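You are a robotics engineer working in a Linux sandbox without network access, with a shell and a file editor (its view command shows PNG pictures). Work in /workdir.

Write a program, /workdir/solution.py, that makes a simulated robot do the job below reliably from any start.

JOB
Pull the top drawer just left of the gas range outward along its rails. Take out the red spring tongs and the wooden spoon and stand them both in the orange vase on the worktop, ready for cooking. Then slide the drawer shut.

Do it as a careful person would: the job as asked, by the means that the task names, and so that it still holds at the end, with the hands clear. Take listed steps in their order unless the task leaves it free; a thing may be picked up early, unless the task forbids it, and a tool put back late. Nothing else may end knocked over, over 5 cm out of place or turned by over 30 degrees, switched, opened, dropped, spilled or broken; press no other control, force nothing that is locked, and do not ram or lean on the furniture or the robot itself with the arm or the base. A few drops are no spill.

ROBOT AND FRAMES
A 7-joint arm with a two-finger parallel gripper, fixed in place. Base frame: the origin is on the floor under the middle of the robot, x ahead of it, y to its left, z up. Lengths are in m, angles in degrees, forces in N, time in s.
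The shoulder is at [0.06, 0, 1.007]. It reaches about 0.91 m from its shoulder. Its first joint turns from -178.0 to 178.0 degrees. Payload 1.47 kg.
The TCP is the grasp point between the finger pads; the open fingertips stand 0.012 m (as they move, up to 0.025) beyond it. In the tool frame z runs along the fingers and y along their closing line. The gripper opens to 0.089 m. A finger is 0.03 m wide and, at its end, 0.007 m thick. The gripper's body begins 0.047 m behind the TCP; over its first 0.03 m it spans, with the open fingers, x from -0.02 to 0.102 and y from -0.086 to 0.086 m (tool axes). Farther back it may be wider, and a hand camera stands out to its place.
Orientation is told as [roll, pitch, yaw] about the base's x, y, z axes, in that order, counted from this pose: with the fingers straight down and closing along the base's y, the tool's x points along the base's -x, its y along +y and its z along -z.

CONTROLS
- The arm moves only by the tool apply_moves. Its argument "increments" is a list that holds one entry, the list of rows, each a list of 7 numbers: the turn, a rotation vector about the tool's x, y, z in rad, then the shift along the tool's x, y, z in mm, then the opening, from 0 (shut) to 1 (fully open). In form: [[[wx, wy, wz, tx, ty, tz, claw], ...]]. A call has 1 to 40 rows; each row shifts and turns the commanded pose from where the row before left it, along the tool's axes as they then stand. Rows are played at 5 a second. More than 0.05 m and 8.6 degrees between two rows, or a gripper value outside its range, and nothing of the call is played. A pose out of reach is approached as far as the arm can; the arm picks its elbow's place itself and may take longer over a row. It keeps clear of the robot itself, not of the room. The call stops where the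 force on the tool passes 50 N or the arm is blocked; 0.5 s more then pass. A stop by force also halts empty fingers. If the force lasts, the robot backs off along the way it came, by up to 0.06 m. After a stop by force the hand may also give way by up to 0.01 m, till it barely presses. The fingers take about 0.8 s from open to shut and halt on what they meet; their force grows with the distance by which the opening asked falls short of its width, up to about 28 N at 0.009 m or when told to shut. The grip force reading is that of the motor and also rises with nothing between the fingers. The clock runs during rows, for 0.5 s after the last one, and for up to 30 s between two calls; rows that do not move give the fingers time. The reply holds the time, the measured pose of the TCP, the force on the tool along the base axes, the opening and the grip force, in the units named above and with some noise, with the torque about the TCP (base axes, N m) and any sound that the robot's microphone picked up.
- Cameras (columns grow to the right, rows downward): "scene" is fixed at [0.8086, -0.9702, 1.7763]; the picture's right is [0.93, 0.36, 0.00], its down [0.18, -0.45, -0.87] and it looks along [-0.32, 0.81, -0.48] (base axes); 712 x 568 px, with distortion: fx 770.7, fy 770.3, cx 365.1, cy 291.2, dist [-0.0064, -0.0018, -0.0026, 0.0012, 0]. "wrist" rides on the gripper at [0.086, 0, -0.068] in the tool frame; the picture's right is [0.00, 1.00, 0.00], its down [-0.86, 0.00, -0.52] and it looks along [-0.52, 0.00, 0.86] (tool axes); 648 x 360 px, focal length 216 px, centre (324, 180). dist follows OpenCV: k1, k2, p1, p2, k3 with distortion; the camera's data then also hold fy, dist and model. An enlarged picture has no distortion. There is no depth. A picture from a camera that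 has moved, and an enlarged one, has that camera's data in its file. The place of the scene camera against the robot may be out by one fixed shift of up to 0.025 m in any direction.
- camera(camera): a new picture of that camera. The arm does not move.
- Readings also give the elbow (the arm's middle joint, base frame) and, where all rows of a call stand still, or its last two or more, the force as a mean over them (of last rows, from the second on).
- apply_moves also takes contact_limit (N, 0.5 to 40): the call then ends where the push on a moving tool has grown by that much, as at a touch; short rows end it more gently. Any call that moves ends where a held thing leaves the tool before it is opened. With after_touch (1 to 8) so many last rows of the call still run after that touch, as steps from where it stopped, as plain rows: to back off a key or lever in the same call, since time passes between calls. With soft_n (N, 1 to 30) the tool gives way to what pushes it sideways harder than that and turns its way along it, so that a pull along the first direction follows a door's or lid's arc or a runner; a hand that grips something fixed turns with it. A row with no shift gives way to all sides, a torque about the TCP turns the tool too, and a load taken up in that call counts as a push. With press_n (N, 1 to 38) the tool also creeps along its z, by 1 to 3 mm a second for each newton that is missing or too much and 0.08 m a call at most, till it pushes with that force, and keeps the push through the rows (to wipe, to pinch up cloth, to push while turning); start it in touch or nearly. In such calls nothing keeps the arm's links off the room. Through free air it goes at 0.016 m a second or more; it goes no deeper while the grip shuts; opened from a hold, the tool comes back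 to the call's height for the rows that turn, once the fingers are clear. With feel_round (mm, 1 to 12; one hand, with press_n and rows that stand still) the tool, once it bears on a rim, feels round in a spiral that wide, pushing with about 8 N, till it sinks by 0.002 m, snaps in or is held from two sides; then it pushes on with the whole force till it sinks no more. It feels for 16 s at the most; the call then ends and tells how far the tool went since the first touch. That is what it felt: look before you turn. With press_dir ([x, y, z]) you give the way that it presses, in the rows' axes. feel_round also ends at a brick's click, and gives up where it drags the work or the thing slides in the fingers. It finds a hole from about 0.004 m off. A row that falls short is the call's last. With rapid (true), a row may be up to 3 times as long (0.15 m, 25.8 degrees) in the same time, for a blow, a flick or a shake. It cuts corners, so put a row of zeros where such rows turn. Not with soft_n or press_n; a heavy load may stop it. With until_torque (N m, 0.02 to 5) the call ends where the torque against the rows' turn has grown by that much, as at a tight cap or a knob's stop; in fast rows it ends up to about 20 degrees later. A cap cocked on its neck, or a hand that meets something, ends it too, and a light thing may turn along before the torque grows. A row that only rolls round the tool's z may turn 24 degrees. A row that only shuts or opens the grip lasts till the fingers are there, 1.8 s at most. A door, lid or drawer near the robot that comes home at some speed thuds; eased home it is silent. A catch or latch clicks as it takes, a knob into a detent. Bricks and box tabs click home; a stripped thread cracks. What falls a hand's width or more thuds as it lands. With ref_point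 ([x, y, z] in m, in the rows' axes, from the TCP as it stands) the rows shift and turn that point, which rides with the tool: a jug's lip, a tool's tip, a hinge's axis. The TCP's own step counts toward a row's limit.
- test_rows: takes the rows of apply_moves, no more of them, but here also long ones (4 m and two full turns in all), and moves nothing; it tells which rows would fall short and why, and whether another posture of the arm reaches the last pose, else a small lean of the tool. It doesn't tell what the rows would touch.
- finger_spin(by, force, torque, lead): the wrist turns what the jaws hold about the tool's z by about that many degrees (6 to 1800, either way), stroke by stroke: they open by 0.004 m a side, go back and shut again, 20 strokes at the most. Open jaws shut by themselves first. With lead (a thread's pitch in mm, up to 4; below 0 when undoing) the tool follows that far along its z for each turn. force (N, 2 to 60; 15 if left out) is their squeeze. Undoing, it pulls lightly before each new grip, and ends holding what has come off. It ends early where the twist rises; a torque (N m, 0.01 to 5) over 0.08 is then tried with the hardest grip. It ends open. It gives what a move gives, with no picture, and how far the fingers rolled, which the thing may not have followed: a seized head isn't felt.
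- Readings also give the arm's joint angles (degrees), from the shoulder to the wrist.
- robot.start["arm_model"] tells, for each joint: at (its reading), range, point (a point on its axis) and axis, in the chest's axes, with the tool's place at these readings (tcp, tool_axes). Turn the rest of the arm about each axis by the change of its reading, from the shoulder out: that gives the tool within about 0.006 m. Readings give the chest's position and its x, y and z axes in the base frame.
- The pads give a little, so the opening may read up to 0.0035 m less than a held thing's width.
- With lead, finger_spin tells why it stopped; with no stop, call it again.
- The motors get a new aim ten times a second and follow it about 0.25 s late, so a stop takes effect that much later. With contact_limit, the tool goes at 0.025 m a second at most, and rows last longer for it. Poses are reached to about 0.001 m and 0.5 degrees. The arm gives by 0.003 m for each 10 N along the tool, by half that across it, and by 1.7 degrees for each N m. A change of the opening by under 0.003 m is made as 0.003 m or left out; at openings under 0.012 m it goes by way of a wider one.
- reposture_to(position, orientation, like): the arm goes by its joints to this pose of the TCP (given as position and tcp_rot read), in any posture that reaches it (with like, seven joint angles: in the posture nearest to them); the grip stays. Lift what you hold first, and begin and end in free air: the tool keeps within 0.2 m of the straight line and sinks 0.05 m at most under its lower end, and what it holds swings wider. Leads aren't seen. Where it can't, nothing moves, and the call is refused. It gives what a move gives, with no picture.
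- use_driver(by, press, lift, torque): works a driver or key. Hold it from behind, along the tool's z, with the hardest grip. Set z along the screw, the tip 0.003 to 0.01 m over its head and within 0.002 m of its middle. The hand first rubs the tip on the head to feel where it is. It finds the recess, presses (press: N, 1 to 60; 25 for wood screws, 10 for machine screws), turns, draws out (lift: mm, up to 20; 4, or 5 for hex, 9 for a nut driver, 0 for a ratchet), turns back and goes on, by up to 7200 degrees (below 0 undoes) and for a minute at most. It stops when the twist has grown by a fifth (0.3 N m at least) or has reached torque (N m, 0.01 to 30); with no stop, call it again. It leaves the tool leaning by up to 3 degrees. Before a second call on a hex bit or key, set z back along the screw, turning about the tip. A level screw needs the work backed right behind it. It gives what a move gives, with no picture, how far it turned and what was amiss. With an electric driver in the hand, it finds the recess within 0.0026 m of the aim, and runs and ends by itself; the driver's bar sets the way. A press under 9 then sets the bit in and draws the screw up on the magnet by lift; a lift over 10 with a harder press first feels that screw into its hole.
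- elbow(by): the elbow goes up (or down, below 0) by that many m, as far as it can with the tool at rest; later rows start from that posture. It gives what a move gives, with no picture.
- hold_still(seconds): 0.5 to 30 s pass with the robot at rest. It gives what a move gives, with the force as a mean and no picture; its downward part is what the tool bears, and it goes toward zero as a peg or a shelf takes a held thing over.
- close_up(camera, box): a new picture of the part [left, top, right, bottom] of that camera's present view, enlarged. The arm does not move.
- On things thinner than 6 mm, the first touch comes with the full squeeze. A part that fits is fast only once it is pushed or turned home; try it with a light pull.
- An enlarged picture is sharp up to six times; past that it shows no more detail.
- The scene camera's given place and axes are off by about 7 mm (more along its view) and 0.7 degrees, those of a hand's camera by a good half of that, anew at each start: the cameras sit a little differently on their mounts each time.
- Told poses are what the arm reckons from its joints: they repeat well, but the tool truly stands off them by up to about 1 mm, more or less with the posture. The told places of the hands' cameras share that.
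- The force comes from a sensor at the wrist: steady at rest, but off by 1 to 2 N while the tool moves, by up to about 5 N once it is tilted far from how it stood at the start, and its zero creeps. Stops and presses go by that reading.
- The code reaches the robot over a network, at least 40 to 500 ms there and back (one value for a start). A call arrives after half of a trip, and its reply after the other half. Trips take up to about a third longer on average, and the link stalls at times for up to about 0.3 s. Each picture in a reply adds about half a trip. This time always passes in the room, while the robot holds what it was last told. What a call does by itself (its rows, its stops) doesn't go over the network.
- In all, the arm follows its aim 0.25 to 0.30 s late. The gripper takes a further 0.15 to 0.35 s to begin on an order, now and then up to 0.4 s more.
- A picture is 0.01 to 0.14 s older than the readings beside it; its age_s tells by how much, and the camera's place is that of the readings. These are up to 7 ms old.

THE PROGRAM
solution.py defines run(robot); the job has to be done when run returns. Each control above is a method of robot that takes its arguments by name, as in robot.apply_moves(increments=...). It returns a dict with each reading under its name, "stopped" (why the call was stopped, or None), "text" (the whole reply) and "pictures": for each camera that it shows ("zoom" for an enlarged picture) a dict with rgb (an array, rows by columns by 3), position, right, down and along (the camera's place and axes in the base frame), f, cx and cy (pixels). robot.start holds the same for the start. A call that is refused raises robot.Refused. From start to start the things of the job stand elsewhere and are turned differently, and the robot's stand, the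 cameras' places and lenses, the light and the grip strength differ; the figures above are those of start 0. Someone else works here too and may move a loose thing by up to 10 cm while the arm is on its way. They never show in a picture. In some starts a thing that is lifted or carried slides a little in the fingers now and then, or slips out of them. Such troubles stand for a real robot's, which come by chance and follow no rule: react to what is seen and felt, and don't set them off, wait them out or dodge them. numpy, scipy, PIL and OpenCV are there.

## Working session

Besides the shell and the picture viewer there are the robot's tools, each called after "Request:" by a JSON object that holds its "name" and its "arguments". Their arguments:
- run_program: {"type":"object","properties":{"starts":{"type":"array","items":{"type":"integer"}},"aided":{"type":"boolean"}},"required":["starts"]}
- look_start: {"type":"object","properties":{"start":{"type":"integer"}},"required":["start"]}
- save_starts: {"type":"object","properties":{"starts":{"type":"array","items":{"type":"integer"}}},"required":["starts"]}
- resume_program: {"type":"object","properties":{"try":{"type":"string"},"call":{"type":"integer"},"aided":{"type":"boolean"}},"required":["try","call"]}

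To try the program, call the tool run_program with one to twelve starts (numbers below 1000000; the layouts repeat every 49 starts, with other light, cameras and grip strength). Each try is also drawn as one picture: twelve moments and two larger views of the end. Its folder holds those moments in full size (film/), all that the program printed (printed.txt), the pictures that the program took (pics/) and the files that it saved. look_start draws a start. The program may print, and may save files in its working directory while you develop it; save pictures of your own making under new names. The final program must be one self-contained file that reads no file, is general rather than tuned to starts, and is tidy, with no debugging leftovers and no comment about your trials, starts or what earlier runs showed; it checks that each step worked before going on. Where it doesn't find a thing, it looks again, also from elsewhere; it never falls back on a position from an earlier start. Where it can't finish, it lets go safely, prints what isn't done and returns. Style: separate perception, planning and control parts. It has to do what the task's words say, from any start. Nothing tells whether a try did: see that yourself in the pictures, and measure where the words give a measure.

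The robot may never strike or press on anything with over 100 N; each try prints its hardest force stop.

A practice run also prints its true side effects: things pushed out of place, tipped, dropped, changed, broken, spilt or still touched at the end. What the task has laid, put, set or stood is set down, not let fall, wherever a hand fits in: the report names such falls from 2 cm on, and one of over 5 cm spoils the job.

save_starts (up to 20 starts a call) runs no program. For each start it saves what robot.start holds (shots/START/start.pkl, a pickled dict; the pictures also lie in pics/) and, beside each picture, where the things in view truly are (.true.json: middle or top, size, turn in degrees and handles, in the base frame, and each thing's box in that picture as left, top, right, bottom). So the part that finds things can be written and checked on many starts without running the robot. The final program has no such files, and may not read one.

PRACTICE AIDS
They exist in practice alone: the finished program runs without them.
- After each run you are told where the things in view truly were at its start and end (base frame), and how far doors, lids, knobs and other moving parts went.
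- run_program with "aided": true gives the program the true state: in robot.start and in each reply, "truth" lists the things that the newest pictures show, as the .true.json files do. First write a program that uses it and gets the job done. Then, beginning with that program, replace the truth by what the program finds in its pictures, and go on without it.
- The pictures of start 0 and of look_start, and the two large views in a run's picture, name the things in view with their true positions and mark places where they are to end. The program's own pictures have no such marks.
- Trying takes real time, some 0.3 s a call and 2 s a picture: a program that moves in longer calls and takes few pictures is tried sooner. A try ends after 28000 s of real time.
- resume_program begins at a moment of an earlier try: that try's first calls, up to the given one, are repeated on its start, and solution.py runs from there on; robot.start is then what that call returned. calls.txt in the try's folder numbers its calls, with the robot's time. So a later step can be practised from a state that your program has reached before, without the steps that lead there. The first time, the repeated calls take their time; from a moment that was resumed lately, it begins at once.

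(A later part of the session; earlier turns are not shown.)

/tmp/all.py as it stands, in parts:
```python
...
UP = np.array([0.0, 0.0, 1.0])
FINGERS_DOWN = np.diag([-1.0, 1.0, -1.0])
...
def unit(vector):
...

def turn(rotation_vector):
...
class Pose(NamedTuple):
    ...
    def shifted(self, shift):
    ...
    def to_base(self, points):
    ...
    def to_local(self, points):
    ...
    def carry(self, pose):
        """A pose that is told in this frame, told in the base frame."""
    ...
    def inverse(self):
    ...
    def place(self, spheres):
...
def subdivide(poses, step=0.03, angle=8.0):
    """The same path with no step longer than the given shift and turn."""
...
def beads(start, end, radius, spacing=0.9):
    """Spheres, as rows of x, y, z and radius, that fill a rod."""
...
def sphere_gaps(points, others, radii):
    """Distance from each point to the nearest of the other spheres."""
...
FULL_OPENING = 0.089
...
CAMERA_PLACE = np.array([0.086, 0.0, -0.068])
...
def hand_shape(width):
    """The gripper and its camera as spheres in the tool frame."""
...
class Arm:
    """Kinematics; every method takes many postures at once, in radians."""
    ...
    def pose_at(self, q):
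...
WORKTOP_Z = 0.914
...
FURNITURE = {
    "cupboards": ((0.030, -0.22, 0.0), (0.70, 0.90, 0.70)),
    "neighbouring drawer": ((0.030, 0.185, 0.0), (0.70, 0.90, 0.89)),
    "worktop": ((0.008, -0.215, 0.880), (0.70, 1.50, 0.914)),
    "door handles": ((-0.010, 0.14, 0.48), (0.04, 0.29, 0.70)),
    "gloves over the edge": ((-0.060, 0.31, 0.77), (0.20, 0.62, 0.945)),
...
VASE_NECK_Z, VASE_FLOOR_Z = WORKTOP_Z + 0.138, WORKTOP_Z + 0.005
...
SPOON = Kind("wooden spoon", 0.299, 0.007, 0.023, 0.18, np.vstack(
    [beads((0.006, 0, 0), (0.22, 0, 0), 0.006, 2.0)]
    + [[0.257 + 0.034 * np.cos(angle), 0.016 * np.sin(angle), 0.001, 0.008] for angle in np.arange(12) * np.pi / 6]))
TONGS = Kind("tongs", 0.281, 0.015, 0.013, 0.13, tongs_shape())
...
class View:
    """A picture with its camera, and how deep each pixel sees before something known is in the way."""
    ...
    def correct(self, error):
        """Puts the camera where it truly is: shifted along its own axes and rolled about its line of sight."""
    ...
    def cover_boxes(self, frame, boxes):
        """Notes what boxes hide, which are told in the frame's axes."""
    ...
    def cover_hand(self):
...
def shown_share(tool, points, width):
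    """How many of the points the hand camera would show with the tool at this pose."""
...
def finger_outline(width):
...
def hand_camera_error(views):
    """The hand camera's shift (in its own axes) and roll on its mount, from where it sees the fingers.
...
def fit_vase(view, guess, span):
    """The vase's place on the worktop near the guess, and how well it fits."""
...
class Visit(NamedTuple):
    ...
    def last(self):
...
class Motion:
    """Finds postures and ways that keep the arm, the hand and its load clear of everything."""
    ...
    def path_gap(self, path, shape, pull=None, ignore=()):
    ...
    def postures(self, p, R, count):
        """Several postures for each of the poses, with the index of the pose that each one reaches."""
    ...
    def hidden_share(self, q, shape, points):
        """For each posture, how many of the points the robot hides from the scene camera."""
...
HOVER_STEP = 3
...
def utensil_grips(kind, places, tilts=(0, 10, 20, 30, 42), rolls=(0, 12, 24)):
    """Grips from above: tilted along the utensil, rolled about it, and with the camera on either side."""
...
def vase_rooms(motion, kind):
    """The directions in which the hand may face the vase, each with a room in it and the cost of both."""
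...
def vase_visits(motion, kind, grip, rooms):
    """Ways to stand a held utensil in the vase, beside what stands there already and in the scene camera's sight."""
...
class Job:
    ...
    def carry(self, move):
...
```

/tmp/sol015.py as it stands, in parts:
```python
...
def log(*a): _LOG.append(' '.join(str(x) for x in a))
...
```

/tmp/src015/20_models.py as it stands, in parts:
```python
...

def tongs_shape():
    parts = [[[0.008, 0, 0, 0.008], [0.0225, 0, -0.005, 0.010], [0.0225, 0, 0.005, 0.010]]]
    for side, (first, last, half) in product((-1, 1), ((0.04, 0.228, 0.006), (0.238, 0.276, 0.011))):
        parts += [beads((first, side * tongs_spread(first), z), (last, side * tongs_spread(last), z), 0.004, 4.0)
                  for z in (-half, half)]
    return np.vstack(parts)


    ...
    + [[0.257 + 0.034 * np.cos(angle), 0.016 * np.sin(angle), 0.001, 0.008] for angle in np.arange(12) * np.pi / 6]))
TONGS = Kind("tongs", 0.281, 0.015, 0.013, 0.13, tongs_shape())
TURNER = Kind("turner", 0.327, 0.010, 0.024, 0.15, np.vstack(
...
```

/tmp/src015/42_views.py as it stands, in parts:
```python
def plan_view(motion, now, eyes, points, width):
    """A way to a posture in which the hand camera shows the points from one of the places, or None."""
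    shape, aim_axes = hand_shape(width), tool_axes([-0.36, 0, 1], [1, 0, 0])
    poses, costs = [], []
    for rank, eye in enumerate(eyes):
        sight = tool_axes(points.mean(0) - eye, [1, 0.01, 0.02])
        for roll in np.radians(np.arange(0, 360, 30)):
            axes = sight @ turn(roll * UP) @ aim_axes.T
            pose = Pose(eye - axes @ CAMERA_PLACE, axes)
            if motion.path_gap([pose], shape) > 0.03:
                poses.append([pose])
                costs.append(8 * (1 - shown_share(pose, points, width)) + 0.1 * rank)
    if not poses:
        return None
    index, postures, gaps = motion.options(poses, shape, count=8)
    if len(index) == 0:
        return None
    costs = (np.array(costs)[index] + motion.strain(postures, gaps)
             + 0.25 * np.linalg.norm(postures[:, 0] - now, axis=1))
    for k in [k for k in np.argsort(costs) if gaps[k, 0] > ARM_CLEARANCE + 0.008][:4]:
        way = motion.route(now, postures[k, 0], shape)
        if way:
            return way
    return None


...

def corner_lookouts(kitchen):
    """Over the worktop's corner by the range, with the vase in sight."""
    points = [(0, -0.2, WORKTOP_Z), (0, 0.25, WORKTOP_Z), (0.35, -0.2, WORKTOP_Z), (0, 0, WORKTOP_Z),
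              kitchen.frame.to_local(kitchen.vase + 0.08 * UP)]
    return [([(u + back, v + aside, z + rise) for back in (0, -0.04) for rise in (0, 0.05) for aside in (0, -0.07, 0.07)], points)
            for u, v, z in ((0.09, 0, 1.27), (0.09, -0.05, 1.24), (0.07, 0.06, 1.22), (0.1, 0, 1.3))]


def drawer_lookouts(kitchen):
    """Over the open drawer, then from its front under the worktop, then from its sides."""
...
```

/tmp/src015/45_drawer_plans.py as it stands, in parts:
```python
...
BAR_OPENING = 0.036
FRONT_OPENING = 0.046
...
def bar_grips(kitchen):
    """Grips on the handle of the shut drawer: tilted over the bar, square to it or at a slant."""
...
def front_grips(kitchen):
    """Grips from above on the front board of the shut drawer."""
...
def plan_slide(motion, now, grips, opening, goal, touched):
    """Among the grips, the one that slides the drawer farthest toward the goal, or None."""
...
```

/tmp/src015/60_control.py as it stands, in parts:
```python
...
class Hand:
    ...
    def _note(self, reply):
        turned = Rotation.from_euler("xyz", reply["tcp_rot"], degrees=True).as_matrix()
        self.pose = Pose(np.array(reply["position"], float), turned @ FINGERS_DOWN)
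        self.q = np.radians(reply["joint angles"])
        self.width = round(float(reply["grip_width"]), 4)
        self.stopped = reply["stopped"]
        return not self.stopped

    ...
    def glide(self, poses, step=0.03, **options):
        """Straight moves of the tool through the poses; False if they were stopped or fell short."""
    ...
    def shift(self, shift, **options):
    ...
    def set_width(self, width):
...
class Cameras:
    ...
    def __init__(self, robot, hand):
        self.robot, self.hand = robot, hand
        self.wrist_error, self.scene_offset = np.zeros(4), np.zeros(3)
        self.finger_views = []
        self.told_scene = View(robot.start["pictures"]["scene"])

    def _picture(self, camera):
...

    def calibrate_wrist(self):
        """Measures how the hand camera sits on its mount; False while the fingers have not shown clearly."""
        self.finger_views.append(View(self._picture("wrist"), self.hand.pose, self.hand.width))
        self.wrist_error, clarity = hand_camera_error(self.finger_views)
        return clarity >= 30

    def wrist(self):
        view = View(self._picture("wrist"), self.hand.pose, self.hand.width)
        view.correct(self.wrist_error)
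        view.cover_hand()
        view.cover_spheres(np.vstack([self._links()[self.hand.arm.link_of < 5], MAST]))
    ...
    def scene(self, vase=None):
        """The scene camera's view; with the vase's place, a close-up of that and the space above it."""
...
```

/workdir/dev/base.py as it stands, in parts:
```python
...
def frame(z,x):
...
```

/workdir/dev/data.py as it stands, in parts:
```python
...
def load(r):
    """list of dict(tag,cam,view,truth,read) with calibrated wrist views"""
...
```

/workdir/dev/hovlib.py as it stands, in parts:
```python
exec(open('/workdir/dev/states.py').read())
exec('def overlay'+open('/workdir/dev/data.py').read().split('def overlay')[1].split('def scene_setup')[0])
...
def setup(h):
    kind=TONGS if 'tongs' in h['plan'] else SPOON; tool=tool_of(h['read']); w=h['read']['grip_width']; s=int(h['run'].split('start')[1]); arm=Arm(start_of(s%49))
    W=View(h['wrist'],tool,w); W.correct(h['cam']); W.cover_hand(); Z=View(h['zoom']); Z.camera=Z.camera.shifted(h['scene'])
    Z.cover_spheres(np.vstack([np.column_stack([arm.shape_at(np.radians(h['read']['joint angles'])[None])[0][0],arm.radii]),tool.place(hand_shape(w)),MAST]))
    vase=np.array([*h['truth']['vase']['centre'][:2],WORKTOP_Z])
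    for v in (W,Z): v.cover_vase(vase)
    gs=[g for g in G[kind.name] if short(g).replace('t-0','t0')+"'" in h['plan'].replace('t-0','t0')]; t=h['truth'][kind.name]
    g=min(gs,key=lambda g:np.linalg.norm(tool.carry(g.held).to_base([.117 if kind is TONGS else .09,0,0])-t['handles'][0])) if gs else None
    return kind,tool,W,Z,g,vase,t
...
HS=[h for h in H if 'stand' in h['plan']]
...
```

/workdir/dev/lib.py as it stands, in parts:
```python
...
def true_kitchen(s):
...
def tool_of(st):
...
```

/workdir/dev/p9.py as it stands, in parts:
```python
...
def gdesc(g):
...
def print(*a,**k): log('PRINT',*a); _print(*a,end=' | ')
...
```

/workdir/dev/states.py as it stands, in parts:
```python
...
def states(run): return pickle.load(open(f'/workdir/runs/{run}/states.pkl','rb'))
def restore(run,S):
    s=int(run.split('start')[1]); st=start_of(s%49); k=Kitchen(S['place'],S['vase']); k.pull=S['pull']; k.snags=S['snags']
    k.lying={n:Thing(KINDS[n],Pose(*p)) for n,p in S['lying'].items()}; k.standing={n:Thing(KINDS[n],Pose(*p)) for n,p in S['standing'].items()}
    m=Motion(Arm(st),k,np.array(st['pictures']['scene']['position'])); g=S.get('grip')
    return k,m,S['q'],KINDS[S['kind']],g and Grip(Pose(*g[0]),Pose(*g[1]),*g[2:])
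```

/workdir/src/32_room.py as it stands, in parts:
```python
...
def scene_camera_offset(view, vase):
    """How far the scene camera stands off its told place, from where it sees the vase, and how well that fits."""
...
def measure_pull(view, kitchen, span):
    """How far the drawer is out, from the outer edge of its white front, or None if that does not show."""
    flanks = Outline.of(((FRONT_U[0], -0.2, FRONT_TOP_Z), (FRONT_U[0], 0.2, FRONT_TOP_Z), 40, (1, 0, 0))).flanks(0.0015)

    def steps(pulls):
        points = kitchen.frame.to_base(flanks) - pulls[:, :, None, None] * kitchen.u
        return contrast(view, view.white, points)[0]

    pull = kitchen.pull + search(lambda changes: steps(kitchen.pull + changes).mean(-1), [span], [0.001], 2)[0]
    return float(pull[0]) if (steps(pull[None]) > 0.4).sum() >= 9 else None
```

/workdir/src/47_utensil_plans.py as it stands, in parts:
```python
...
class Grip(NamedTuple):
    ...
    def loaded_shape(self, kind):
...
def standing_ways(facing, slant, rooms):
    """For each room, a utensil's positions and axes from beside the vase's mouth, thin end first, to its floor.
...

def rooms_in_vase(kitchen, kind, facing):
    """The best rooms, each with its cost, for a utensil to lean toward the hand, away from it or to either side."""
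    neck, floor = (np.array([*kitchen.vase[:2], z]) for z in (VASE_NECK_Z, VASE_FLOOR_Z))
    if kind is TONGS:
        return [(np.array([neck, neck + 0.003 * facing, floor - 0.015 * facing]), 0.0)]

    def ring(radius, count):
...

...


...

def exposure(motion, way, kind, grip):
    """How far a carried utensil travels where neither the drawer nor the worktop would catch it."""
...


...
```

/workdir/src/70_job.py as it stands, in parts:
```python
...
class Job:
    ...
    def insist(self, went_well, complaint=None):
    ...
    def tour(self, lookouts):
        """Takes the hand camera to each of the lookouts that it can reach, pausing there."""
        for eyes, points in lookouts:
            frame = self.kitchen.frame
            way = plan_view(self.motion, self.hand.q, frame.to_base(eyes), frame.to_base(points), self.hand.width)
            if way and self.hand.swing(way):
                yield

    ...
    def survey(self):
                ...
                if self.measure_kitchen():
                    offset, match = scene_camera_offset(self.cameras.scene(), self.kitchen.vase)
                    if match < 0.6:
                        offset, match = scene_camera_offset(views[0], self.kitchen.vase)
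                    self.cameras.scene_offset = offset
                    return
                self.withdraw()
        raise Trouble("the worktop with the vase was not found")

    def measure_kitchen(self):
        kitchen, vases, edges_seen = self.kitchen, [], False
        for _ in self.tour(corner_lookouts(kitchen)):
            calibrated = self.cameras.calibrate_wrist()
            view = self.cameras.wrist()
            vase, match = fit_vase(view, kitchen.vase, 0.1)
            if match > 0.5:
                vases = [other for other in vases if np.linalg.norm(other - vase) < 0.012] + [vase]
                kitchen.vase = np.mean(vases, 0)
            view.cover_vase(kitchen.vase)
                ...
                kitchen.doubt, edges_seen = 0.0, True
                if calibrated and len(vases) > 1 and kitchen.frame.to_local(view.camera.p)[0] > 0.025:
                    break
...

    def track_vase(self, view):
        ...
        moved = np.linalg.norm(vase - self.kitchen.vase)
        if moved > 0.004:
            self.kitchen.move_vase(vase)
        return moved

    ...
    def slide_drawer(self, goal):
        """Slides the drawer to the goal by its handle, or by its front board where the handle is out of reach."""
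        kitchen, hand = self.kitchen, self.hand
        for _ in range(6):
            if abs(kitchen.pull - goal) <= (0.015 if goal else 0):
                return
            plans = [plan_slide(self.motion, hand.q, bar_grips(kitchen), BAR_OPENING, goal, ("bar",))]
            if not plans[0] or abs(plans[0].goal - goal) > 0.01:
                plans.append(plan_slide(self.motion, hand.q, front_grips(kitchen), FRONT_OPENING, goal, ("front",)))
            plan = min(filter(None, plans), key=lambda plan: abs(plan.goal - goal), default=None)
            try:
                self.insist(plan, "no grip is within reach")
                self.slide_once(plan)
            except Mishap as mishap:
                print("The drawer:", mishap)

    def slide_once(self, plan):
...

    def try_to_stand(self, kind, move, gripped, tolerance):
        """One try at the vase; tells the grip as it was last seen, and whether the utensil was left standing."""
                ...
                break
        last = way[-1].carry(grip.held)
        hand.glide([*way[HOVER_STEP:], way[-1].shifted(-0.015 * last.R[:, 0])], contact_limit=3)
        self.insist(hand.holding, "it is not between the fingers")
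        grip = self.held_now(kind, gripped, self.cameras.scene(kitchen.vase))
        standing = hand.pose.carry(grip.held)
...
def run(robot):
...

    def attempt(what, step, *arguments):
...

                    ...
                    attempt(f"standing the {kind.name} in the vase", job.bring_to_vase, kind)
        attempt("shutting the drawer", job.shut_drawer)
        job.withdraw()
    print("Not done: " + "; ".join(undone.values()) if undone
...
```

```bash
cd /workdir; python3 dev/hovers.py 014 015; cat > /tmp/t_hv.py <<'E'
exec(open('/workdir/dev/hovlib.py').read())
rows={}
for h in HS:
    tool=tool_of(h['read']); w=h['read']['grip_width']
    W=View(h['wrist'],tool,w); W.correct(h['cam']); W.cover_hand()
    vase=np.array([*h['truth']['vase']['centre'][:2],WORKTOP_Z])
    f,m=fit_vase(W,vase+[.004,-.004,0],.015)
    rows.setdefault(h['run'],[]).append('%s%s%.2f'%('T' if 'tongs' in h['plan'] else 'S',str(np.round((f-vase)[:2]*1e3).astype(int).tolist()).replace(' ',''),m))
for r,x in rows.items():
    L=pickle.load(open(f'/workdir/runs/{r}/log.pkl','rb')); V=[t['centre'] for c,k,rep in L for t in rep.get('truth',[]) or [] if t['name']=='vase']
    print(r[4:],'moved',np.round((np.array(V[-1])-V[0])*1e3).astype(int).tolist(),' '.join(x[:9]))
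E
OMP_NUM_THREADS=1 python3 /tmp/t_hv.py
```

```text
135
start57 moved [0, 0, 0] T[-32,-40]0.00 T[0,-2]0.87 S[-17,-22]0.17 S[6,-4]0.33
start59 moved [67, -17, 0] T[-3,-16]0.00 T[39,11]0.18
start60 moved [0, 0, 0] T[-32,-40]0.00 T[-32,-40]0.00 T[-4,-2]0.86 S[-32,-40]0.00 S[-2,-3]0.57
start61 moved [0, 0, 0] T[-32,-40]0.00 T[1,0]0.74 S[-1,-12]0.08 S[2,0]0.26
start64 moved [0, -1, 0] T[-32,-40]0.00 T[-32,-40]0.00 T[-32,-40]0.00 T[-32,-40]0.00 T[-32,-40]0.00 T[-32,-40]0.00 T[-32,-40]0.00 T[-32,-40]0.00 T[-32,-40]0.00
start65 moved [0, 0, 0] T[31,9]0.05 T[13,-20]0.26
start68 moved [0, 0, 0] T[-32,-40]0.00 T[-32,-40]0.00 T[2,2]0.80
start70 moved [0, 0, 0] T[-32,-40]0.00 T[-32,-40]0.00 T[4,5]0.57
start71 moved [0, -1, 0] T[-32,-40]0.00 T[-30,-35]0.14 T[-32,-40]0.00 T[-32,-40]0.00 T[-32,-40]0.00 T[-32,-40]0.00 T[-32,-40]0.00 T[-32,-40]0.00 T[1,-4]0.83
start72 moved [0, 0, 0] T[-32,-40]0.00 T[-32,-40]0.00 T[-32,-40]0.00 T[-32,-40]0.00 T[-32,-40]0.00 T[-32,-40]0.00 T[-32,-40]0.00 T[-32,-40]0.00 T[-32,-40]0.00
start76 moved [0, 0, 0] T[-32,-40]0.00 T[-5,5]0.78 S[-32,-40]0.00 S[-32,-40]0.00 S[-32,-40]0.00 S[-5,5]0.39 S[-32,-40]0.00 S[-32,-40]0.00 S[-32,-40]0.00
start77 moved [0, 0, 0] T[-32,-40]0.00 T[-32,-40]0.00 T[3,1]0.53
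start107 moved [1, 0, 0] T[-32,-40]0.00 T[19,19]0.19 S[-32,-40]0.00 S[-2,3]0.50
start112 moved [0, 0, 0] T[-13,14]0.04 T[-11,19]0.09 S[-32,-40]0.00 S[9,9]0.04 S[24,25]0.18 S[9,5]0.08 S[-20,27]0.07 S[2,6]0.06 S[0,20]0.14
start118 moved [0, 0, 0] T[-32,-40]0.00 T[1,8]0.77 S[-32,-40]0.00 S[1,2]0.84
start124 moved [0, 0, 0] T[-32,-40]0.00 T[3,1]0.81 S[-32,-40]0.00 S[0,0]0.36
start127 moved [-55, 8, 0] T[-32,-40]0.00 T[0,4]0.54 S[16,-8]0.08 S[6,-5]0.09 S[0,-3]0.34
start128 moved [0, 0, 0] T[-32,-40]0.00 T[9,0]0.77 S[-32,-40]0.00 S[5,3]0.56
start129 moved [0, 0, 0] T[-32,-40]0.00 T[5,0]0.82 S[-32,-40]0.00 S[0,0]0.38
start131 moved [0, 0, 0] T[8,-1]0.08 T[27,-3]0.06 T[16,18]0.24 S[-32,-40]0.00 S[1,-1]0.67
start133 moved [-1, -1, 0] T[-32,-40]0.00 T[-6,5]0.78 S[-32,-40]0.00 S[-1,6]0.29
start135 moved [0, 0, 0] T[0,-1]0.09 T[-10,6]0.29
```

```bash
cd /workdir; cat > /tmp/t_rooms.py <<'E'
exec(open('/workdir/dev/states.py').read())
for run in sorted(r for r in os.listdir('/workdir/runs') if r[:3] in ('015',)):
    SS=[S for S in states(run) if S['what']=='move' and S['kind']==SPOON.name and S['ok'] and S['standing']]
    if not SS: continue
    S=SS[0]; k,m,q,kind,_=restore(run,S); k.snags=np.zeros((0,4)); t0=time.time()
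    rooms=vase_rooms(m,kind); t1=time.time()-t0
    out=[]
    for g in [g for g in utensil_grips(kind,(.19,),(0,20),(0,))][:6]:
        V=vase_visits(m,kind,g,rooms)
        if not V: out.append('-'); continue
        v=V[0]; path=[p.carry(g.held) for p in subdivide(v.way_in[HOVER_STEP:],.005)]; T=k.standing['tongs'].spheres
        gaps=np.array([sphere_gaps(p.to_base(kind.shape[:,:3]),T[:,:3],T[:,3])-kind.shape[:,3] for p in path])
        hand=m.path_gap(v.way_in,hand_shape(g.width))
        out.append('%s %.0f/%.0f/%.0f c%.1f'%(gdesc(g).split(' ',2)[2][:-3],gaps[:,:4].min()*1e3,gaps.min()*1e3,hand*1e3,v.cost))
    print(run[4:],'%.1fs'%t1,' | '.join(out),flush=True)
E
OMP_NUM_THREADS=1 python3 /tmp/t_rooms.py
```

```text
start107 1.3s t-0 c-1 7/5/-1 c1.6 | t-0 c1 7/5/-1 c1.6 | - | - | t20 c-1 7/-2/5 c1.3 | t20 c1 7/-2/5 c1.3
start112 1.3s t-0 c-1 5/-0/2 c2.0 | t-0 c1 5/-0/2 c2.0 | - | - | t20 c-1 5/-0/2 c2.0 | t20 c1 5/-0/2 c2.0
start118 1.3s t-0 c-1 8/8/5 c1.1 | t-0 c1 8/8/5 c1.1 | - | - | t20 c-1 8/8/6 c1.3 | t20 c1 8/8/6 c1.0
start124 1.3s - | - | - | - | t20 c-1 4/-3/-3 c2.9 | t20 c1 4/-3/-3 c2.8
start127 1.4s t-0 c-1 8/2/3 c1.4 | t-0 c1 8/2/3 c1.3 | - | - | t20 c-1 8/2/4 c1.5 | t20 c1 8/2/4 c1.5
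start128 1.4s t-0 c-1 5/1/4 c1.3 | t-0 c1 5/1/4 c1.2 | - | - | t20 c-1 7/7/8 c0.9 | t20 c1 6/6/8 c0.6
start129 1.3s t-0 c-1 5/0/-2 c2.4 | t-0 c1 8/7/4 c2.4 | - | - | t20 c-1 5/0/6 c1.8 | t20 c1 5/0/6 c1.8
start131 1.3s t-0 c-1 6/6/4 c1.2 | t-0 c1 4/4/4 c1.5 | - | - | t20 c-1 6/6/7 c0.9 | t20 c1 6/6/7 c0.9
start133 1.3s t-0 c-1 8/1/2 c1.8 | t-0 c1 5/3/-1 c2.1 | - | - | t20 c-1 7/1/4 c1.5 | t20 c1 8/1/4 c1.4
```

```bash
cd /workdir; python3 - <<'E'
s=open('src/47_utensil_plans.py').read()
a=s.index('def rooms_in_vase'); b=s.index('def exposure')
s=s[:a]+'''def rooms_in_vase(kitchen, kind, facing, slant):
    """The best rooms, each with its cost, for a utensil to lean toward the hand, away from it or to either side."""
    neck, floor = (np.array([*kitchen.vase[:2], z]) for z in (VASE_NECK_Z, VASE_FLOOR_Z))
    if kind is TONGS:
        return [(np.array([neck, neck + 0.003 * facing, floor - 0.015 * facing]), 0.0)]

    def ring(radius, count):
        return [radius * turn(angle * UP) @ facing for angle in np.arange(count) * 2 * np.pi / count]

    offsets = np.array([(share * aside, aside, foot) for share, aside, foot
                        in product((0, 0.7), [0 * UP, *ring(0.008, 8), *ring(0.016, 12)], ring(0.026, 12))])
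    rooms, costs = offsets + [neck, neck, floor], 25 * np.linalg.norm(offsets[:, 0], axis=1)
    others = np.vstack([kitchen.snags] + [thing.spheres for thing in kitchen.standing.values()])
    if len(others):
        fingers = hand_shape(0.026)[hand_shape(0.026)[:, 2] > -0.03]
        shape = np.vstack([kind.shape, Pose(np.array([0.195, 0, 0.019]), FINGERS_DOWN).place(fingers)])
        p, R = standing_ways(facing, slant, rooms)
        points = shape[:, :3] @ np.swapaxes(R, -1, -2)[:, 2:] + p[:, 2:, None]
        gaps = sphere_gaps(points, others[:, :3], others[:, 3]) - shape[:, 3]
        foot, shaft, top = (part.min((1, 2)) for part in np.split(gaps, np.searchsorted(kind.shape[:20, 0], [0.04, 0.17]), 2))
        costs += 250 * np.maximum(0.009 - foot, 0) + 300 * np.maximum(0.008 - shaft, 0) + 120 * np.maximum(0.008 - top, 0)
    lean = (offsets[:, 1] - offsets[:, 2]) @ np.column_stack([facing, np.cross(UP, facing)])
    quarters = np.round(np.arctan2(lean[:, 1], lean[:, 0]) / (np.pi / 2)) % 4
    best = [np.argmin(np.where(quarters == quarter, costs, np.inf)) for quarter in range(4)]
    return [(rooms[k], costs[k]) for k in best]


def vase_rooms(motion, kind):
    """Ways into the vase: the direction in which the hand faces it, the utensil's poses and the cost."""
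    outward = unit((motion.kitchen.vase - motion.arm.shoulder) * [1, 1, 0])
    ways = []
    for swing, lean in product(np.radians(np.arange(-100, 101, 20)), (0.0, 0.25, 0.5)):
        facing, slant = turn(swing * UP) @ outward, unit(UP - lean * unit(outward + motion.kitchen.u))
        for room, cost in rooms_in_vase(motion.kitchen, kind, facing, slant):
            p, R = standing_ways(facing, slant, room[None])
            ways.append((facing, [Pose(*pose) for pose in zip(p[0], R[0])], cost + 0.3 * swing ** 2 + 1.5 * lean))
    least = min(cost for _, _, cost in ways)
    return [(facing, poses, cost - least) for facing, poses, cost in ways]


def vase_visits(motion, kind, grip, rooms):
    """Ways to stand a held utensil in the vase, beside what stands there already and in the scene camera's sight."""
    kitchen = motion.kitchen
    hand, opened, loaded = hand_shape(grip.width), hand_shape(grip.opening), grip.loaded_shape(kind)
    tool, standing = grip.held.inverse(), tuple(kitchen.standing)
    options = []
    for facing, poses, cost in rooms:
        way = [pose.carry(tool) for pose in poses]
        clear = way[-1].shifted(0.035 * poses[-1].R[:, 2])
        away = [way[-1]] + [clear.shifted(rise * UP - back * facing)
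                            for back, rise in ((0, 0), (0.03, 0), (0.055, 0), (0.08, 0.02))]
        gap = min(motion.path_gap(way, hand, ignore=standing), motion.path_gap(away, opened, ignore=standing),
                  motion.path_gap(way, loaded, ignore=("vase", "worktop", *standing)) - 0.01,
                  motion.path_gap(way[:HOVER_STEP + 1], loaded, ignore=standing) + 0.002)
        if gap < 0.003:
            continue
        nudge = min(motion.path_gap(way + away[:2], hand), motion.path_gap(way[:HOVER_STEP + 1], loaded))
        if nudge > -0.004:
            options.append((cost + 100 * max(0.012 - min(gap, nudge), 0) + 150 * max(0.003 - nudge, 0), way, away))
    costs, ways_in, ways_out = zip(*sorted(options, key=lambda option: option[0])[:30]) if options else ((), (), ())
    visits = motion.visits(ways_in, ways_out, loaded, opened, costs, 6) if options else []
    if not visits:
        return []
    watched = kitchen.vase + np.arange(0.03, 0.3, 0.04)[:, None] * UP
    hidden = motion.hidden_share(np.array([visit.postures[HOVER_STEP] for visit in visits]), hand, watched)
    return sorted((visit._replace(cost=visit.cost + 1.5 * share) for visit, share in zip(visits, hidden)),
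                  key=lambda visit: visit.cost)


'''+s[b:]
open('src/47_utensil_plans.py','w').write(s)
E
OMP_NUM_THREADS=1 python3 /tmp/t_rooms.py; python3 -c "
exec(open('/workdir/dev/lib.py').read()); print(SPOON.shape[:,0].round(3))"
```

```text
start107 3.4s t-0 c-1 7/5/2 c1.3 | t-0 c1 6/5/2 c1.2 | - | - | t20 c-1 5/5/6 c1.0 | t20 c1 5/5/6 c1.0
start112 3.2s t-0 c-1 5/-0/2 c2.9 | t-0 c1 5/-0/2 c2.9 | - | - | t20 c-1 2/2/5 c2.1 | t20 c1 2/2/5 c2.1
start118 3.1s t-0 c-1 8/8/5 c1.0 | t-0 c1 8/8/5 c1.0 | - | - | t20 c-1 8/8/6 c0.8 | t20 c1 8/8/6 c0.8
start124 2.9s t-0 c-1 8/4/3 c2.8 | t-0 c1 8/4/3 c2.8 | - | - | t20 c-1 4/4/5 c1.9 | t20 c1 6/6/5 c1.7
start127 3.2s t-0 c-1 8/2/3 c1.4 | t-0 c1 8/2/3 c1.3 | - | - | t20 c-1 6/6/6 c0.9 | t20 c1 6/6/6 c0.9
start128 2.9s t-0 c-1 8/8/3 c1.0 | t-0 c1 8/8/3 c1.0 | - | - | t20 c-1 6/6/8 c1.0 | t20 c1 6/6/8 c1.0
start129 2.5s t-0 c-1 8/7/4 c2.2 | t-0 c1 8/7/4 c2.3 | - | - | t20 c-1 6/6/5 c1.3 | t20 c1 6/6/5 c1.3
start131 2.6s t-0 c-1 6/6/4 c1.9 | t-0 c1 6/6/4 c1.9 | - | - | t20 c-1 6/6/7 c1.6 | t20 c1 6/6/7 c1.6
start133 2.5s t-0 c-1 8/1/2 c1.7 | t-0 c1 8/1/2 c1.7 | - | - | t20 c-1 8/1/4 c1.5 | t20 c1 8/1/4 c1.0
[0.006 0.018 0.03  0.042 0.054 0.065 0.077 0.089 0.101 0.113 0.125 0.137
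 0.149 0.161 0.172 0.184 0.196 0.208 0.22  0.291 0.286 0.274 0.257 0.24
 0.228 0.223 0.228 0.24  0.257 0.274 0.286]
```

```bash
cd /workdir; python3 - <<'E'
s=open('src/20_models.py').read()
s=s.replace("def tongs_shape():","def tongs_shape(spacing):").replace("0.004, 4.0)\n                  for z in (-half, half)]","0.004, spacing)\n                  for z in (-half, half)]").replace("0.13, tongs_shape())","0.13, tongs_shape(4.0))")
open('src/20_models.py','w').write(s)
s=open('src/47_utensil_plans.py').read()
a=s.index('def rooms_in_vase'); b=s.index('def vase_rooms')
s=s[:a]+'''def crowding(kitchen, p, R):
    """A cost for how close the spoon and the fingers on it come to the tongs and to snags along ways p[way, step]."""
    tongs = kitchen.standing.get(TONGS.name)
    others = np.vstack([kitchen.snags] + ([tongs.pose.place(tongs_shape(1.5))] if tongs else []))
    if len(others) == 0:
        return 0.0
    p, R = (np.concatenate([part, (part[:, 1:] + part[:, :-1]) / 2], 1).astype(np.float32) for part in (p, R))
    local = (others[:, :3].astype(np.float32) - p[..., None, :]) @ R
    along, out, radii = local[..., 0], np.hypot(local[..., 1], local[..., 2]), others[:, 3] + 0.006
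    foot, shaft = ((np.hypot(along - np.clip(along, 0.006, end), out) - radii).min((1, 2)) for end in (0.02, 0.22))
    hand = hand_shape(0.026)
    upper = np.vstack([SPOON.shape[SPOON.shape[:, 0] > 0.22],
                       Pose(np.array([0.195, 0, 0.019]), FINGERS_DOWN).place(hand[hand[:, 2] > -0.03])])
    top = (sphere_gaps(local[:, :, ::3], upper[:, :3], upper[:, 3]) - others[::3, 3]).min((1, 2))
    return 250 * np.maximum(0.009 - foot, 0) + 300 * np.maximum(0.008 - shaft, 0) + 120 * np.maximum(0.008 - top, 0)


def rooms_in_vase(kitchen, kind, facing, slant):
    """The best rooms, each with its cost, for a utensil to lean toward the hand, away from it or to either side."""
    neck, floor = (np.array([*kitchen.vase[:2], z]) for z in (VASE_NECK_Z, VASE_FLOOR_Z))
    if kind is TONGS:
        return [(np.array([neck, neck + 0.003 * facing, floor - 0.015 * facing]), 0.0)]

    def ring(radius, count):
        return [radius * turn(angle * UP) @ facing for angle in np.arange(count) * 2 * np.pi / count]

    offsets = np.array([(share * aside, aside, foot) for share, aside, foot
                        in product((0, 0.7), [0 * UP, *ring(0.008, 8), *ring(0.016, 12)], ring(0.026, 12))])
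    rooms = offsets + [neck, neck, floor]
    p, R = standing_ways(facing, slant, rooms)
    costs = 25 * np.linalg.norm(offsets[:, 0], axis=1) + crowding(kitchen, p[:, 2:], R[:, 2:])
    lean = (offsets[:, 1] - offsets[:, 2]) @ np.column_stack([facing, np.cross(UP, facing)])
    quarters = np.round(np.arctan2(lean[:, 1], lean[:, 0]) / (np.pi / 2)) % 4
    best = [np.argmin(np.where(quarters == quarter, costs, np.inf)) for quarter in range(4)]
    return [(rooms[k], costs[k]) for k in best]


'''+s[b:]
open('src/47_utensil_plans.py','w').write(s)
s=open('/tmp/t_rooms.py').read()
s=s.replace("T=k.standing['tongs'].spheres","T=k.standing['tongs'].pose.place(tongs_shape(.5)); SH=beads((.006,0,0),(.22,0,0),.006,.4)").replace("kind.shape[:,:3]","SH[:,:3]").replace("kind.shape[:,3]","SH[:,3]").replace("gaps[:,:4]","gaps[:,:6]")
open('/tmp/t_rooms.py','w').write(s)
E
OMP_NUM_THREADS=1 python3 /tmp/t_rooms.py
```

```text
start107 3.5s t-0 c-1 7/7/2 c1.5 | t-0 c1 7/7/2 c1.5 | - | - | t20 c-1 8/7/2 c1.2 | t20 c1 8/7/2 c1.1
start112 3.5s t-0 c-1 5/5/2 c3.4 | t-0 c1 5/5/2 c3.6 | - | - | t20 c-1 4/4/8 c2.5 | t20 c1 4/4/8 c2.5
start118 3.6s t-0 c-1 8/8/5 c0.9 | t-0 c1 8/8/5 c0.9 | - | - | t20 c-1 8/8/6 c0.7 | t20 c1 8/8/6 c0.7
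start124 3.6s t-0 c-1 7/7/3 c2.9 | t-0 c1 7/7/3 c2.9 | - | - | t20 c-1 7/7/5 c1.9 | t20 c1 6/6/5 c1.9
start127 3.5s t-0 c-1 8/8/3 c1.5 | t-0 c1 8/8/3 c1.5 | - | - | t20 c-1 6/6/6 c0.8 | t20 c1 6/6/6 c0.8
start128 3.6s t-0 c-1 8/8/1 c1.4 | t-0 c1 8/8/1 c1.4 | - | - | t20 c-1 6/6/5 c1.1 | t20 c1 6/6/5 c1.1
start129 3.6s t-0 c-1 9/8/4 c2.2 | t-0 c1 9/8/4 c2.4 | - | - | t20 c-1 6/6/5 c1.0 | t20 c1 6/6/5 c1.0
start131 3.8s t-0 c-1 6/6/4 c1.9 | t-0 c1 6/6/4 c1.9 | - | - | t20 c-1 6/6/7 c1.6 | t20 c1 6/6/7 c1.6
start133 3.8s t-0 c-1 8/8/2 c1.9 | t-0 c1 8/8/1 c2.3 | - | - | t20 c-1 8/8/4 c2.1 | t20 c1 8/8/4 c1.2
```

```bash
cd /workdir; python3 - <<'E'
def sub(f,*pairs):
    s=open(f).read()
    for a,b in pairs:
        assert s.count(a)==1,(f,a,s.count(a))
        s=s.replace(a,b)
    open(f,'w').write(s)
sub('src/42_views.py',
('''def plan_view(motion, now, eyes, points, width):
    """A way to a posture in which the hand camera shows the points from one of the places, or None."""
''','''def backed_share(kitchen, tool, width):
    """How much of the fingers the hand camera would see against the white worktop."""
    eye = tool.to_base(CAMERA_PLACE)
    rays = tool.to_base(finger_outline(width).points) - eye
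    u, v, _ = kitchen.frame.to_local(eye + rays * (WORKTOP_Z - eye[2]) / np.minimum(rays[:, 2:], -1e-3)).T
    return ((u > 0.05) & (u < 0.7) & (v > -0.17) & (v < 0.8)).mean()


def plan_view(motion, now, eyes, points, width, backdrop):
    """A way to a posture in which the hand camera shows the points from one of the places, or None.

    With backdrop, those are preferred in which the fingers stand out against the worktop.
    """
'''),
('''                costs.append(8 * (1 - shown_share(pose, points, width)) + 0.1 * rank)
''','''                costs.append(8 * (1 - shown_share(pose, points, width)) + 0.1 * rank
                             - 2.5 * backdrop * backed_share(motion.kitchen, pose, width))
'''))
sub('src/60_control.py',
('''        self.width = round(float(reply["grip_width"]), 4)
''','''        self.width = round(float(reply["grip_width"]), 4)
        self.torque = np.array(reply["torque"], float)
'''),
('''        self.finger_views = []
''','''        self.finger_views, self.calibrated = [], False
'''),
('''    def calibrate_wrist(self):
        """Measures how the hand camera sits on its mount; False while the fingers have not shown clearly."""
        self.finger_views.append(View(self._picture("wrist"), self.hand.pose, self.hand.width))
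        self.wrist_error, clarity = hand_camera_error(self.finger_views)
        return clarity >= 30

    def wrist(self):
        view = View(self._picture("wrist"), self.hand.pose, self.hand.width)
        view.correct(self.wrist_error)
''','''    def _calibrate(self, view):
        """Measures how the hand camera sits on its mount, if the fingers show clearly enough in the view."""
        if hand_camera_error([view])[1] >= 20:
            self.finger_views.append(view)
            self.wrist_error, clarity = hand_camera_error(self.finger_views)
            self.calibrated = clarity >= 45

    def wrist(self):
        shot = self._picture("wrist"), self.hand.pose, self.hand.width
        if not self.calibrated and self.hand.width > 0.9 * FULL_OPENING:
            self._calibrate(View(*shot))
        view = View(*shot)
        view.correct(self.wrist_error)
'''))
sub('src/32_room.py',
('''    """How far the drawer is out, from the outer edge of its white front, or None if that does not show."""
''','''    """How far the drawer is out, from the outer edge of its white front, or None if that does not show."""
    view.cover_boxes(kitchen.frame, [FURNITURE["worktop"]])
'''))
sub('src/70_job.py',
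('''            frame = self.kitchen.frame
            way = plan_view(self.motion, self.hand.q, frame.to_base(eyes), frame.to_base(points), self.hand.width)
''','''            eyes, points = self.kitchen.frame.to_base(eyes), self.kitchen.frame.to_base(points)
            way = plan_view(self.motion, self.hand.q, eyes, points, self.hand.width, not self.cameras.calibrated)
'''),
('''                    offset, match = scene_camera_offset(self.cameras.scene(), self.kitchen.vase)
                    if match < 0.6:
                        offset, match = scene_camera_offset(views[0], self.kitchen.vase)
                    self.cameras.scene_offset = offset
                    return
''','''                    return self.align_scene_camera(views[0])
'''),
('''    def measure_kitchen(self):
        kitchen, vases, edges_seen = self.kitchen, [], False
        for _ in self.tour(corner_lookouts(kitchen)):
            calibrated = self.cameras.calibrate_wrist()
            view = self.cameras.wrist()
''','''    def align_scene_camera(self, earlier):
        """Measures the scene camera's offset by the vase; an earlier, freer view counts if the vase has stayed put."""
        (offset, match), (old_offset, old_match) = (scene_camera_offset(view, self.kitchen.vase)
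                                                    for view in (self.cameras.scene(), earlier))
        stayed = match < 0.5 or np.linalg.norm(offset - old_offset) < 0.012
        self.cameras.scene_offset = old_offset if stayed and old_match > match else offset

    def measure_kitchen(self):
        """Measures the places of the furniture and of the vase; False if either did not show."""
        kitchen, vases, edges_seen = self.kitchen, [], False
        self.hand.set_width(FULL_OPENING)
        for _ in self.tour(corner_lookouts(kitchen)):
            rough = not self.cameras.calibrated
            view = self.cameras.wrist()
'''),
('''                vases = [other for other in vases if np.linalg.norm(other - vase) < 0.012] + [vase]
''','''                vases = [other for other in vases if not rough and np.linalg.norm(other - vase) < 0.012] + [vase]
'''),
('''                if calibrated and len(vases) > 1 and''','''                if len(vases) > 1 and'''),
('''        if moved > 0.004:
''','''        if moved > (0.004 if match > 0.85 else 0.015):
'''),
('''        kitchen, hand = self.kitchen, self.hand
        for _ in range(6):
            if abs(kitchen.pull - goal) <= (0.015 if goal else 0):
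                return
            plans = [plan_slide(self.motion, hand.q, bar_grips(kitchen), BAR_OPENING, goal, ("bar",))]
            if not plans[0] or abs(plans[0].goal - goal) > 0.01:
                plans.append(plan_slide(self.motion, hand.q, front_grips(kitchen), FRONT_OPENING, goal, ("front",)))
            plan = min(filter(None, plans), key=lambda plan: abs(plan.goal - goal), default=None)
            try:
                self.insist(plan, "no grip is within reach")
                self.slide_once(plan)
            except Mishap as mishap:
                print("The drawer:", mishap)
''','''        failed = []
        for _ in range(7):
            if abs(self.kitchen.pull - goal) <= (0.015 if goal else 0):
                return
            plan = next_slide(self.motion, self.hand.q, goal, failed)
            try:
                self.insist(plan, "no grip is within reach")
                self.slide_once(plan)
            except Mishap as mishap:
                print("The drawer:", mishap)
                failed = failed + [plan.grip.R] if plan else []
                self.find_drawer()

    def find_drawer(self):
        """Measures anew where the drawer's front stands."""
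        kitchen = self.kitchen
        self.measure_kitchen()
        for _ in self.tour(drawer_lookouts(kitchen)) if kitchen.pull else ():
            pull = measure_pull(self.cameras.wrist(), kitchen, 0.1)
            if pull:
                kitchen.pull = pull
                return
'''),
('''        last = way[-1].carry(grip.held)
        hand.glide([*way[HOVER_STEP:], way[-1].shifted(-0.015 * last.R[:, 0])], contact_limit=3)
        self.insist(hand.holding, "it is not between the fingers")
''','''        self.lower(way[HOVER_STEP:], way[-1].carry(grip.held).R[:, 0])
'''),
('''    def try_to_stand(self''','''    def lower(self, way, axis):
        """Lowers the held utensil along the way till it bears on something, giving way to pushes from the side."""
        hand, free = self.hand, self.hand.torque
        ahead = [*way, way[-1].shifted(-0.015 * axis)]
        for _ in range(4):
            hand.glide(ahead, contact_limit=3)
            self.insist(hand.holding, "it is not between the fingers")
            push = np.cross(UP, hand.torque - free)
            if hand.pose.p[2] < way[-1].p[2] + 0.012 or np.linalg.norm(push) < 0.06:
                return
            aside = 0.004 * unit(push)
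            ahead = [pose.shifted(aside) for pose in ahead if pose.p[2] < hand.pose.p[2] - 0.003]
            hand.shift(aside + 0.003 * UP)

    def try_to_stand(self'''),
('''        attempt("shutting the drawer", job.shut_drawer)
''','''            for kind in (TONGS, SPOON):
                what = f"standing the {kind.name} in the vase"
                if kind.name not in job.kitchen.standing:
                    undone.setdefault(what, what)
        attempt("shutting the drawer", job.shut_drawer)
'''))
s=open('src/45_drawer_plans.py').read().rstrip('\n')+'''


def next_slide(motion, now, goal, failed):
    """The slide by the handle, or by the front board if that gets nearer the goal; in none of the failed attitudes."""
    plans = []
    for grips, opening, part in ((bar_grips, BAR_OPENING, "bar"), (front_grips, FRONT_OPENING, "front")):
        untried = [grip for grip in grips(motion.kitchen) if all(np.abs(grip.R - axes).max() > 0.1 for axes in failed)]
        plans.append(plan_slide(motion, now, untried, opening, goal, (part,)))
        if plans[0] and abs(plans[0].goal - goal) <= 0.01:
            break
    return min(filter(None, plans), key=lambda plan: abs(plan.goal - goal), default=None)


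'''
open('src/45_drawer_plans.py','w').write(s)
E
cat > /tmp/t_corner.py <<'E'
exec(open('/workdir/dev/cases.py').read())
out=[]
for s in range(0,49):
    k=true_kitchen(s); k.doubt=.05; st=start_of(s); m=Motion(Arm(st),k,np.array(st['pictures']['scene']['position'])); q=np.radians(st['joint angles'])
    e,p=corner_lookouts(k)[0]; e,p=k.frame.to_base(e),k.frame.to_base(p)
    w=plan_view(m,q,e,p,.0887,True)
    if w: t=m.arm.pose_at(w[-1]); out.append('%d:%.1f/%.1f'%(s,backed_share(k,t,.0887),shown_share(t,p,.0887)))
    else: out.append('%d:none'%s)
print(' '.join(out))
E
OMP_NUM_THREADS=1 python3 /tmp/t_corner.py
```

```text
0:1.0/0.8 1:0.5/1.0 2:0.9/0.8 3:0.0/1.0 4:0.5/1.0 5:0.0/1.0 6:0.0/1.0 7:0.5/1.0 8:0.5/1.0 9:0.5/1.0 10:0.0/1.0 11:0.5/1.0 12:0.5/1.0 13:0.5/1.0 14:0.5/1.0 15:0.9/0.8 16:0.5/1.0 17:0.5/1.0 18:0.5/1.0 19:0.5/1.0 20:1.0/0.8 21:0.0/1.0 22:0.5/1.0 23:1.0/0.8 24:0.5/1.0 25:0.0/1.0 26:0.5/1.0 27:0.9/0.8 28:0.5/1.0 29:0.5/1.0 30:0.5/0.8 31:0.5/1.0 32:0.0/1.0 33:0.5/1.0 34:0.5/1.0 35:0.0/1.0 36:0.5/1.0 37:0.5/1.0 38:0.0/1.0 39:0.0/1.0 40:0.0/1.0 41:0.5/1.0 42:0.5/1.0 43:0.0/1.0 44:0.5/1.0 45:0.5/1.0 46:0.0/1.0 47:0.5/1.0 48:0.0/1.0
```

```bash
cd /workdir; python3 - <<'E'
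s=open('src/42_views.py').read()
s=s.replace('"""How much of the fingers the hand camera would see against the white worktop."""','"""How much of the worse placed finger the hand camera would see against the white worktop."""')
s=s.replace("(v < 0.8)).mean()","(v < 0.8)).reshape(2, -1).mean(1).min()").replace("- 2.5 * backdrop","- 6 * backdrop")
s=s.replace("((0.09, 0, 1.27), (0.09, -0.05, 1.24), (0.07, 0.06, 1.22), (0.1, 0, 1.3))]","((0.09, 0, 1.26), (0.09, -0.05, 1.24), (0.07, 0.06, 1.22), (0.1, 0, 1.3), (0.09, 0.03, 1.27))]")
open('src/42_views.py','w').write(s)
E
OMP_NUM_THREADS=1 python3 /tmp/t_corner.py
```

```text
0:1.0/0.8 1:0.0/1.0 2:1.0/0.8 3:0.0/1.0 4:0.0/1.0 5:0.0/1.0 6:0.0/1.0 7:0.0/1.0 8:0.5/0.8 9:0.0/1.0 10:0.0/1.0 11:0.0/1.0 12:0.8/0.8 13:1.0/0.8 14:1.0/0.8 15:0.8/0.8 16:0.0/1.0 17:1.0/0.8 18:0.0/1.0 19:0.0/1.0 20:1.0/0.8 21:0.0/1.0 22:1.0/0.8 23:1.0/0.8 24:1.0/0.6 25:0.0/1.0 26:0.0/1.0 27:0.8/0.8 28:0.0/1.0 29:0.0/1.0 30:0.0/1.0 31:0.9/0.8 32:0.0/1.0 33:0.0/1.0 34:0.0/1.0 35:0.0/1.0 36:0.0/1.0 37:0.0/1.0 38:0.0/1.0 39:0.0/1.0 40:0.0/1.0 41:0.0/1.0 42:0.0/1.0 43:0.0/1.0 44:1.0/0.8 45:1.0/0.6 46:0.0/1.0 47:0.0/1.0 48:0.0/1.0
```

```bash
cd /workdir; python3 - <<'E'
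s=open('src/42_views.py').read()
s=s.replace('''def corner_lookouts(kitchen):''','''def finger_lookouts():
    """Across the worktop, which then lies behind the fingers."""
    return [([(u, v, z) for z in (1.24, 1.18) for u in (0.08, 0.14) for v in sides], [(*aim, WORKTOP_Z)])
            for aim, sides in (((0.36, 0.2), (0.0, -0.08, 0.08)), ((0.42, 0.05), (0.03, 0.12, 0.2)))]


def corner_lookouts(kitchen):''')
s=s.replace("(0.1, 0, 1.3), (0.09, 0.03, 1.27))]","(0.1, 0, 1.3))]").replace("((0.09, 0, 1.26), ","((0.09, 0, 1.27), ")
open('src/42_views.py','w').write(s)
E
cat > /tmp/t_corner.py <<'E'
exec(open('/workdir/dev/cases.py').read())
out=[]
for s in range(0,49):
    k=true_kitchen(s); k.doubt=.05; st=start_of(s); m=Motion(Arm(st),k,np.array(st['pictures']['scene']['position'])); q=np.radians(st['joint angles']); o=[]
    for e,p in finger_lookouts():
        e,p=k.frame.to_base(e),k.frame.to_base(p)
        w=plan_view(m,q,e,p,.0887,True)
        o.append('%.1f'%backed_share(k,m.arm.pose_at(w[-1]),.0887) if w else 'none')
    v=View(st['pictures']['wrist'],tool_of(st),st['grip_width'])
    out.append('%d:%s(%.0f)'%(s,'/'.join(o),hand_camera_error([v])[1]))
print(' '.join(out))
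E
OMP_NUM_THREADS=1 python3 /tmp/t_corner.py
```

```text
0:1.0/1.0(10) 1:1.0/1.0(11) 2:1.0/1.0(3) 3:1.0/1.0(-4) 4:1.0/1.0(9) 5:0.9/1.0(5) 6:1.0/1.0(80) 7:1.0/1.0(7) 8:1.0/1.0(1) 9:1.0/1.0(30) 10:1.0/0.0(74) 11:1.0/1.0(66) 12:1.0/1.0(49) 13:1.0/1.0(2) 14:1.0/1.0(6) 15:1.0/1.0(59) 16:1.0/1.0(68) 17:1.0/1.0(80) 18:1.0/1.0(2) 19:1.0/1.0(76) 20:1.0/1.0(22) 21:1.0/0.0(9) 22:1.0/1.0(56) 23:1.0/1.0(16) 24:1.0/1.0(8) 25:0.0/1.0(13) 26:1.0/1.0(21) 27:1.0/1.0(10) 28:0.9/1.0(17) 29:1.0/1.0(14) 30:1.0/1.0(67) 31:1.0/1.0(59) 32:1.0/0.2(20) 33:1.0/1.0(-3) 34:1.0/1.0(11) 35:1.0/0.0(11) 36:0.9/1.0(18) 37:1.0/1.0(10) 38:1.0/1.0(-5) 39:0.9/0.0(28) 40:1.0/1.0(15) 41:1.0/1.0(22) 42:1.0/1.0(61) 43:0.9/1.0(20) 44:1.0/1.0(8) 45:1.0/1.0(9) 46:0.3/1.0(13) 47:1.0/1.0(48) 48:0.0/1.0(57)
```

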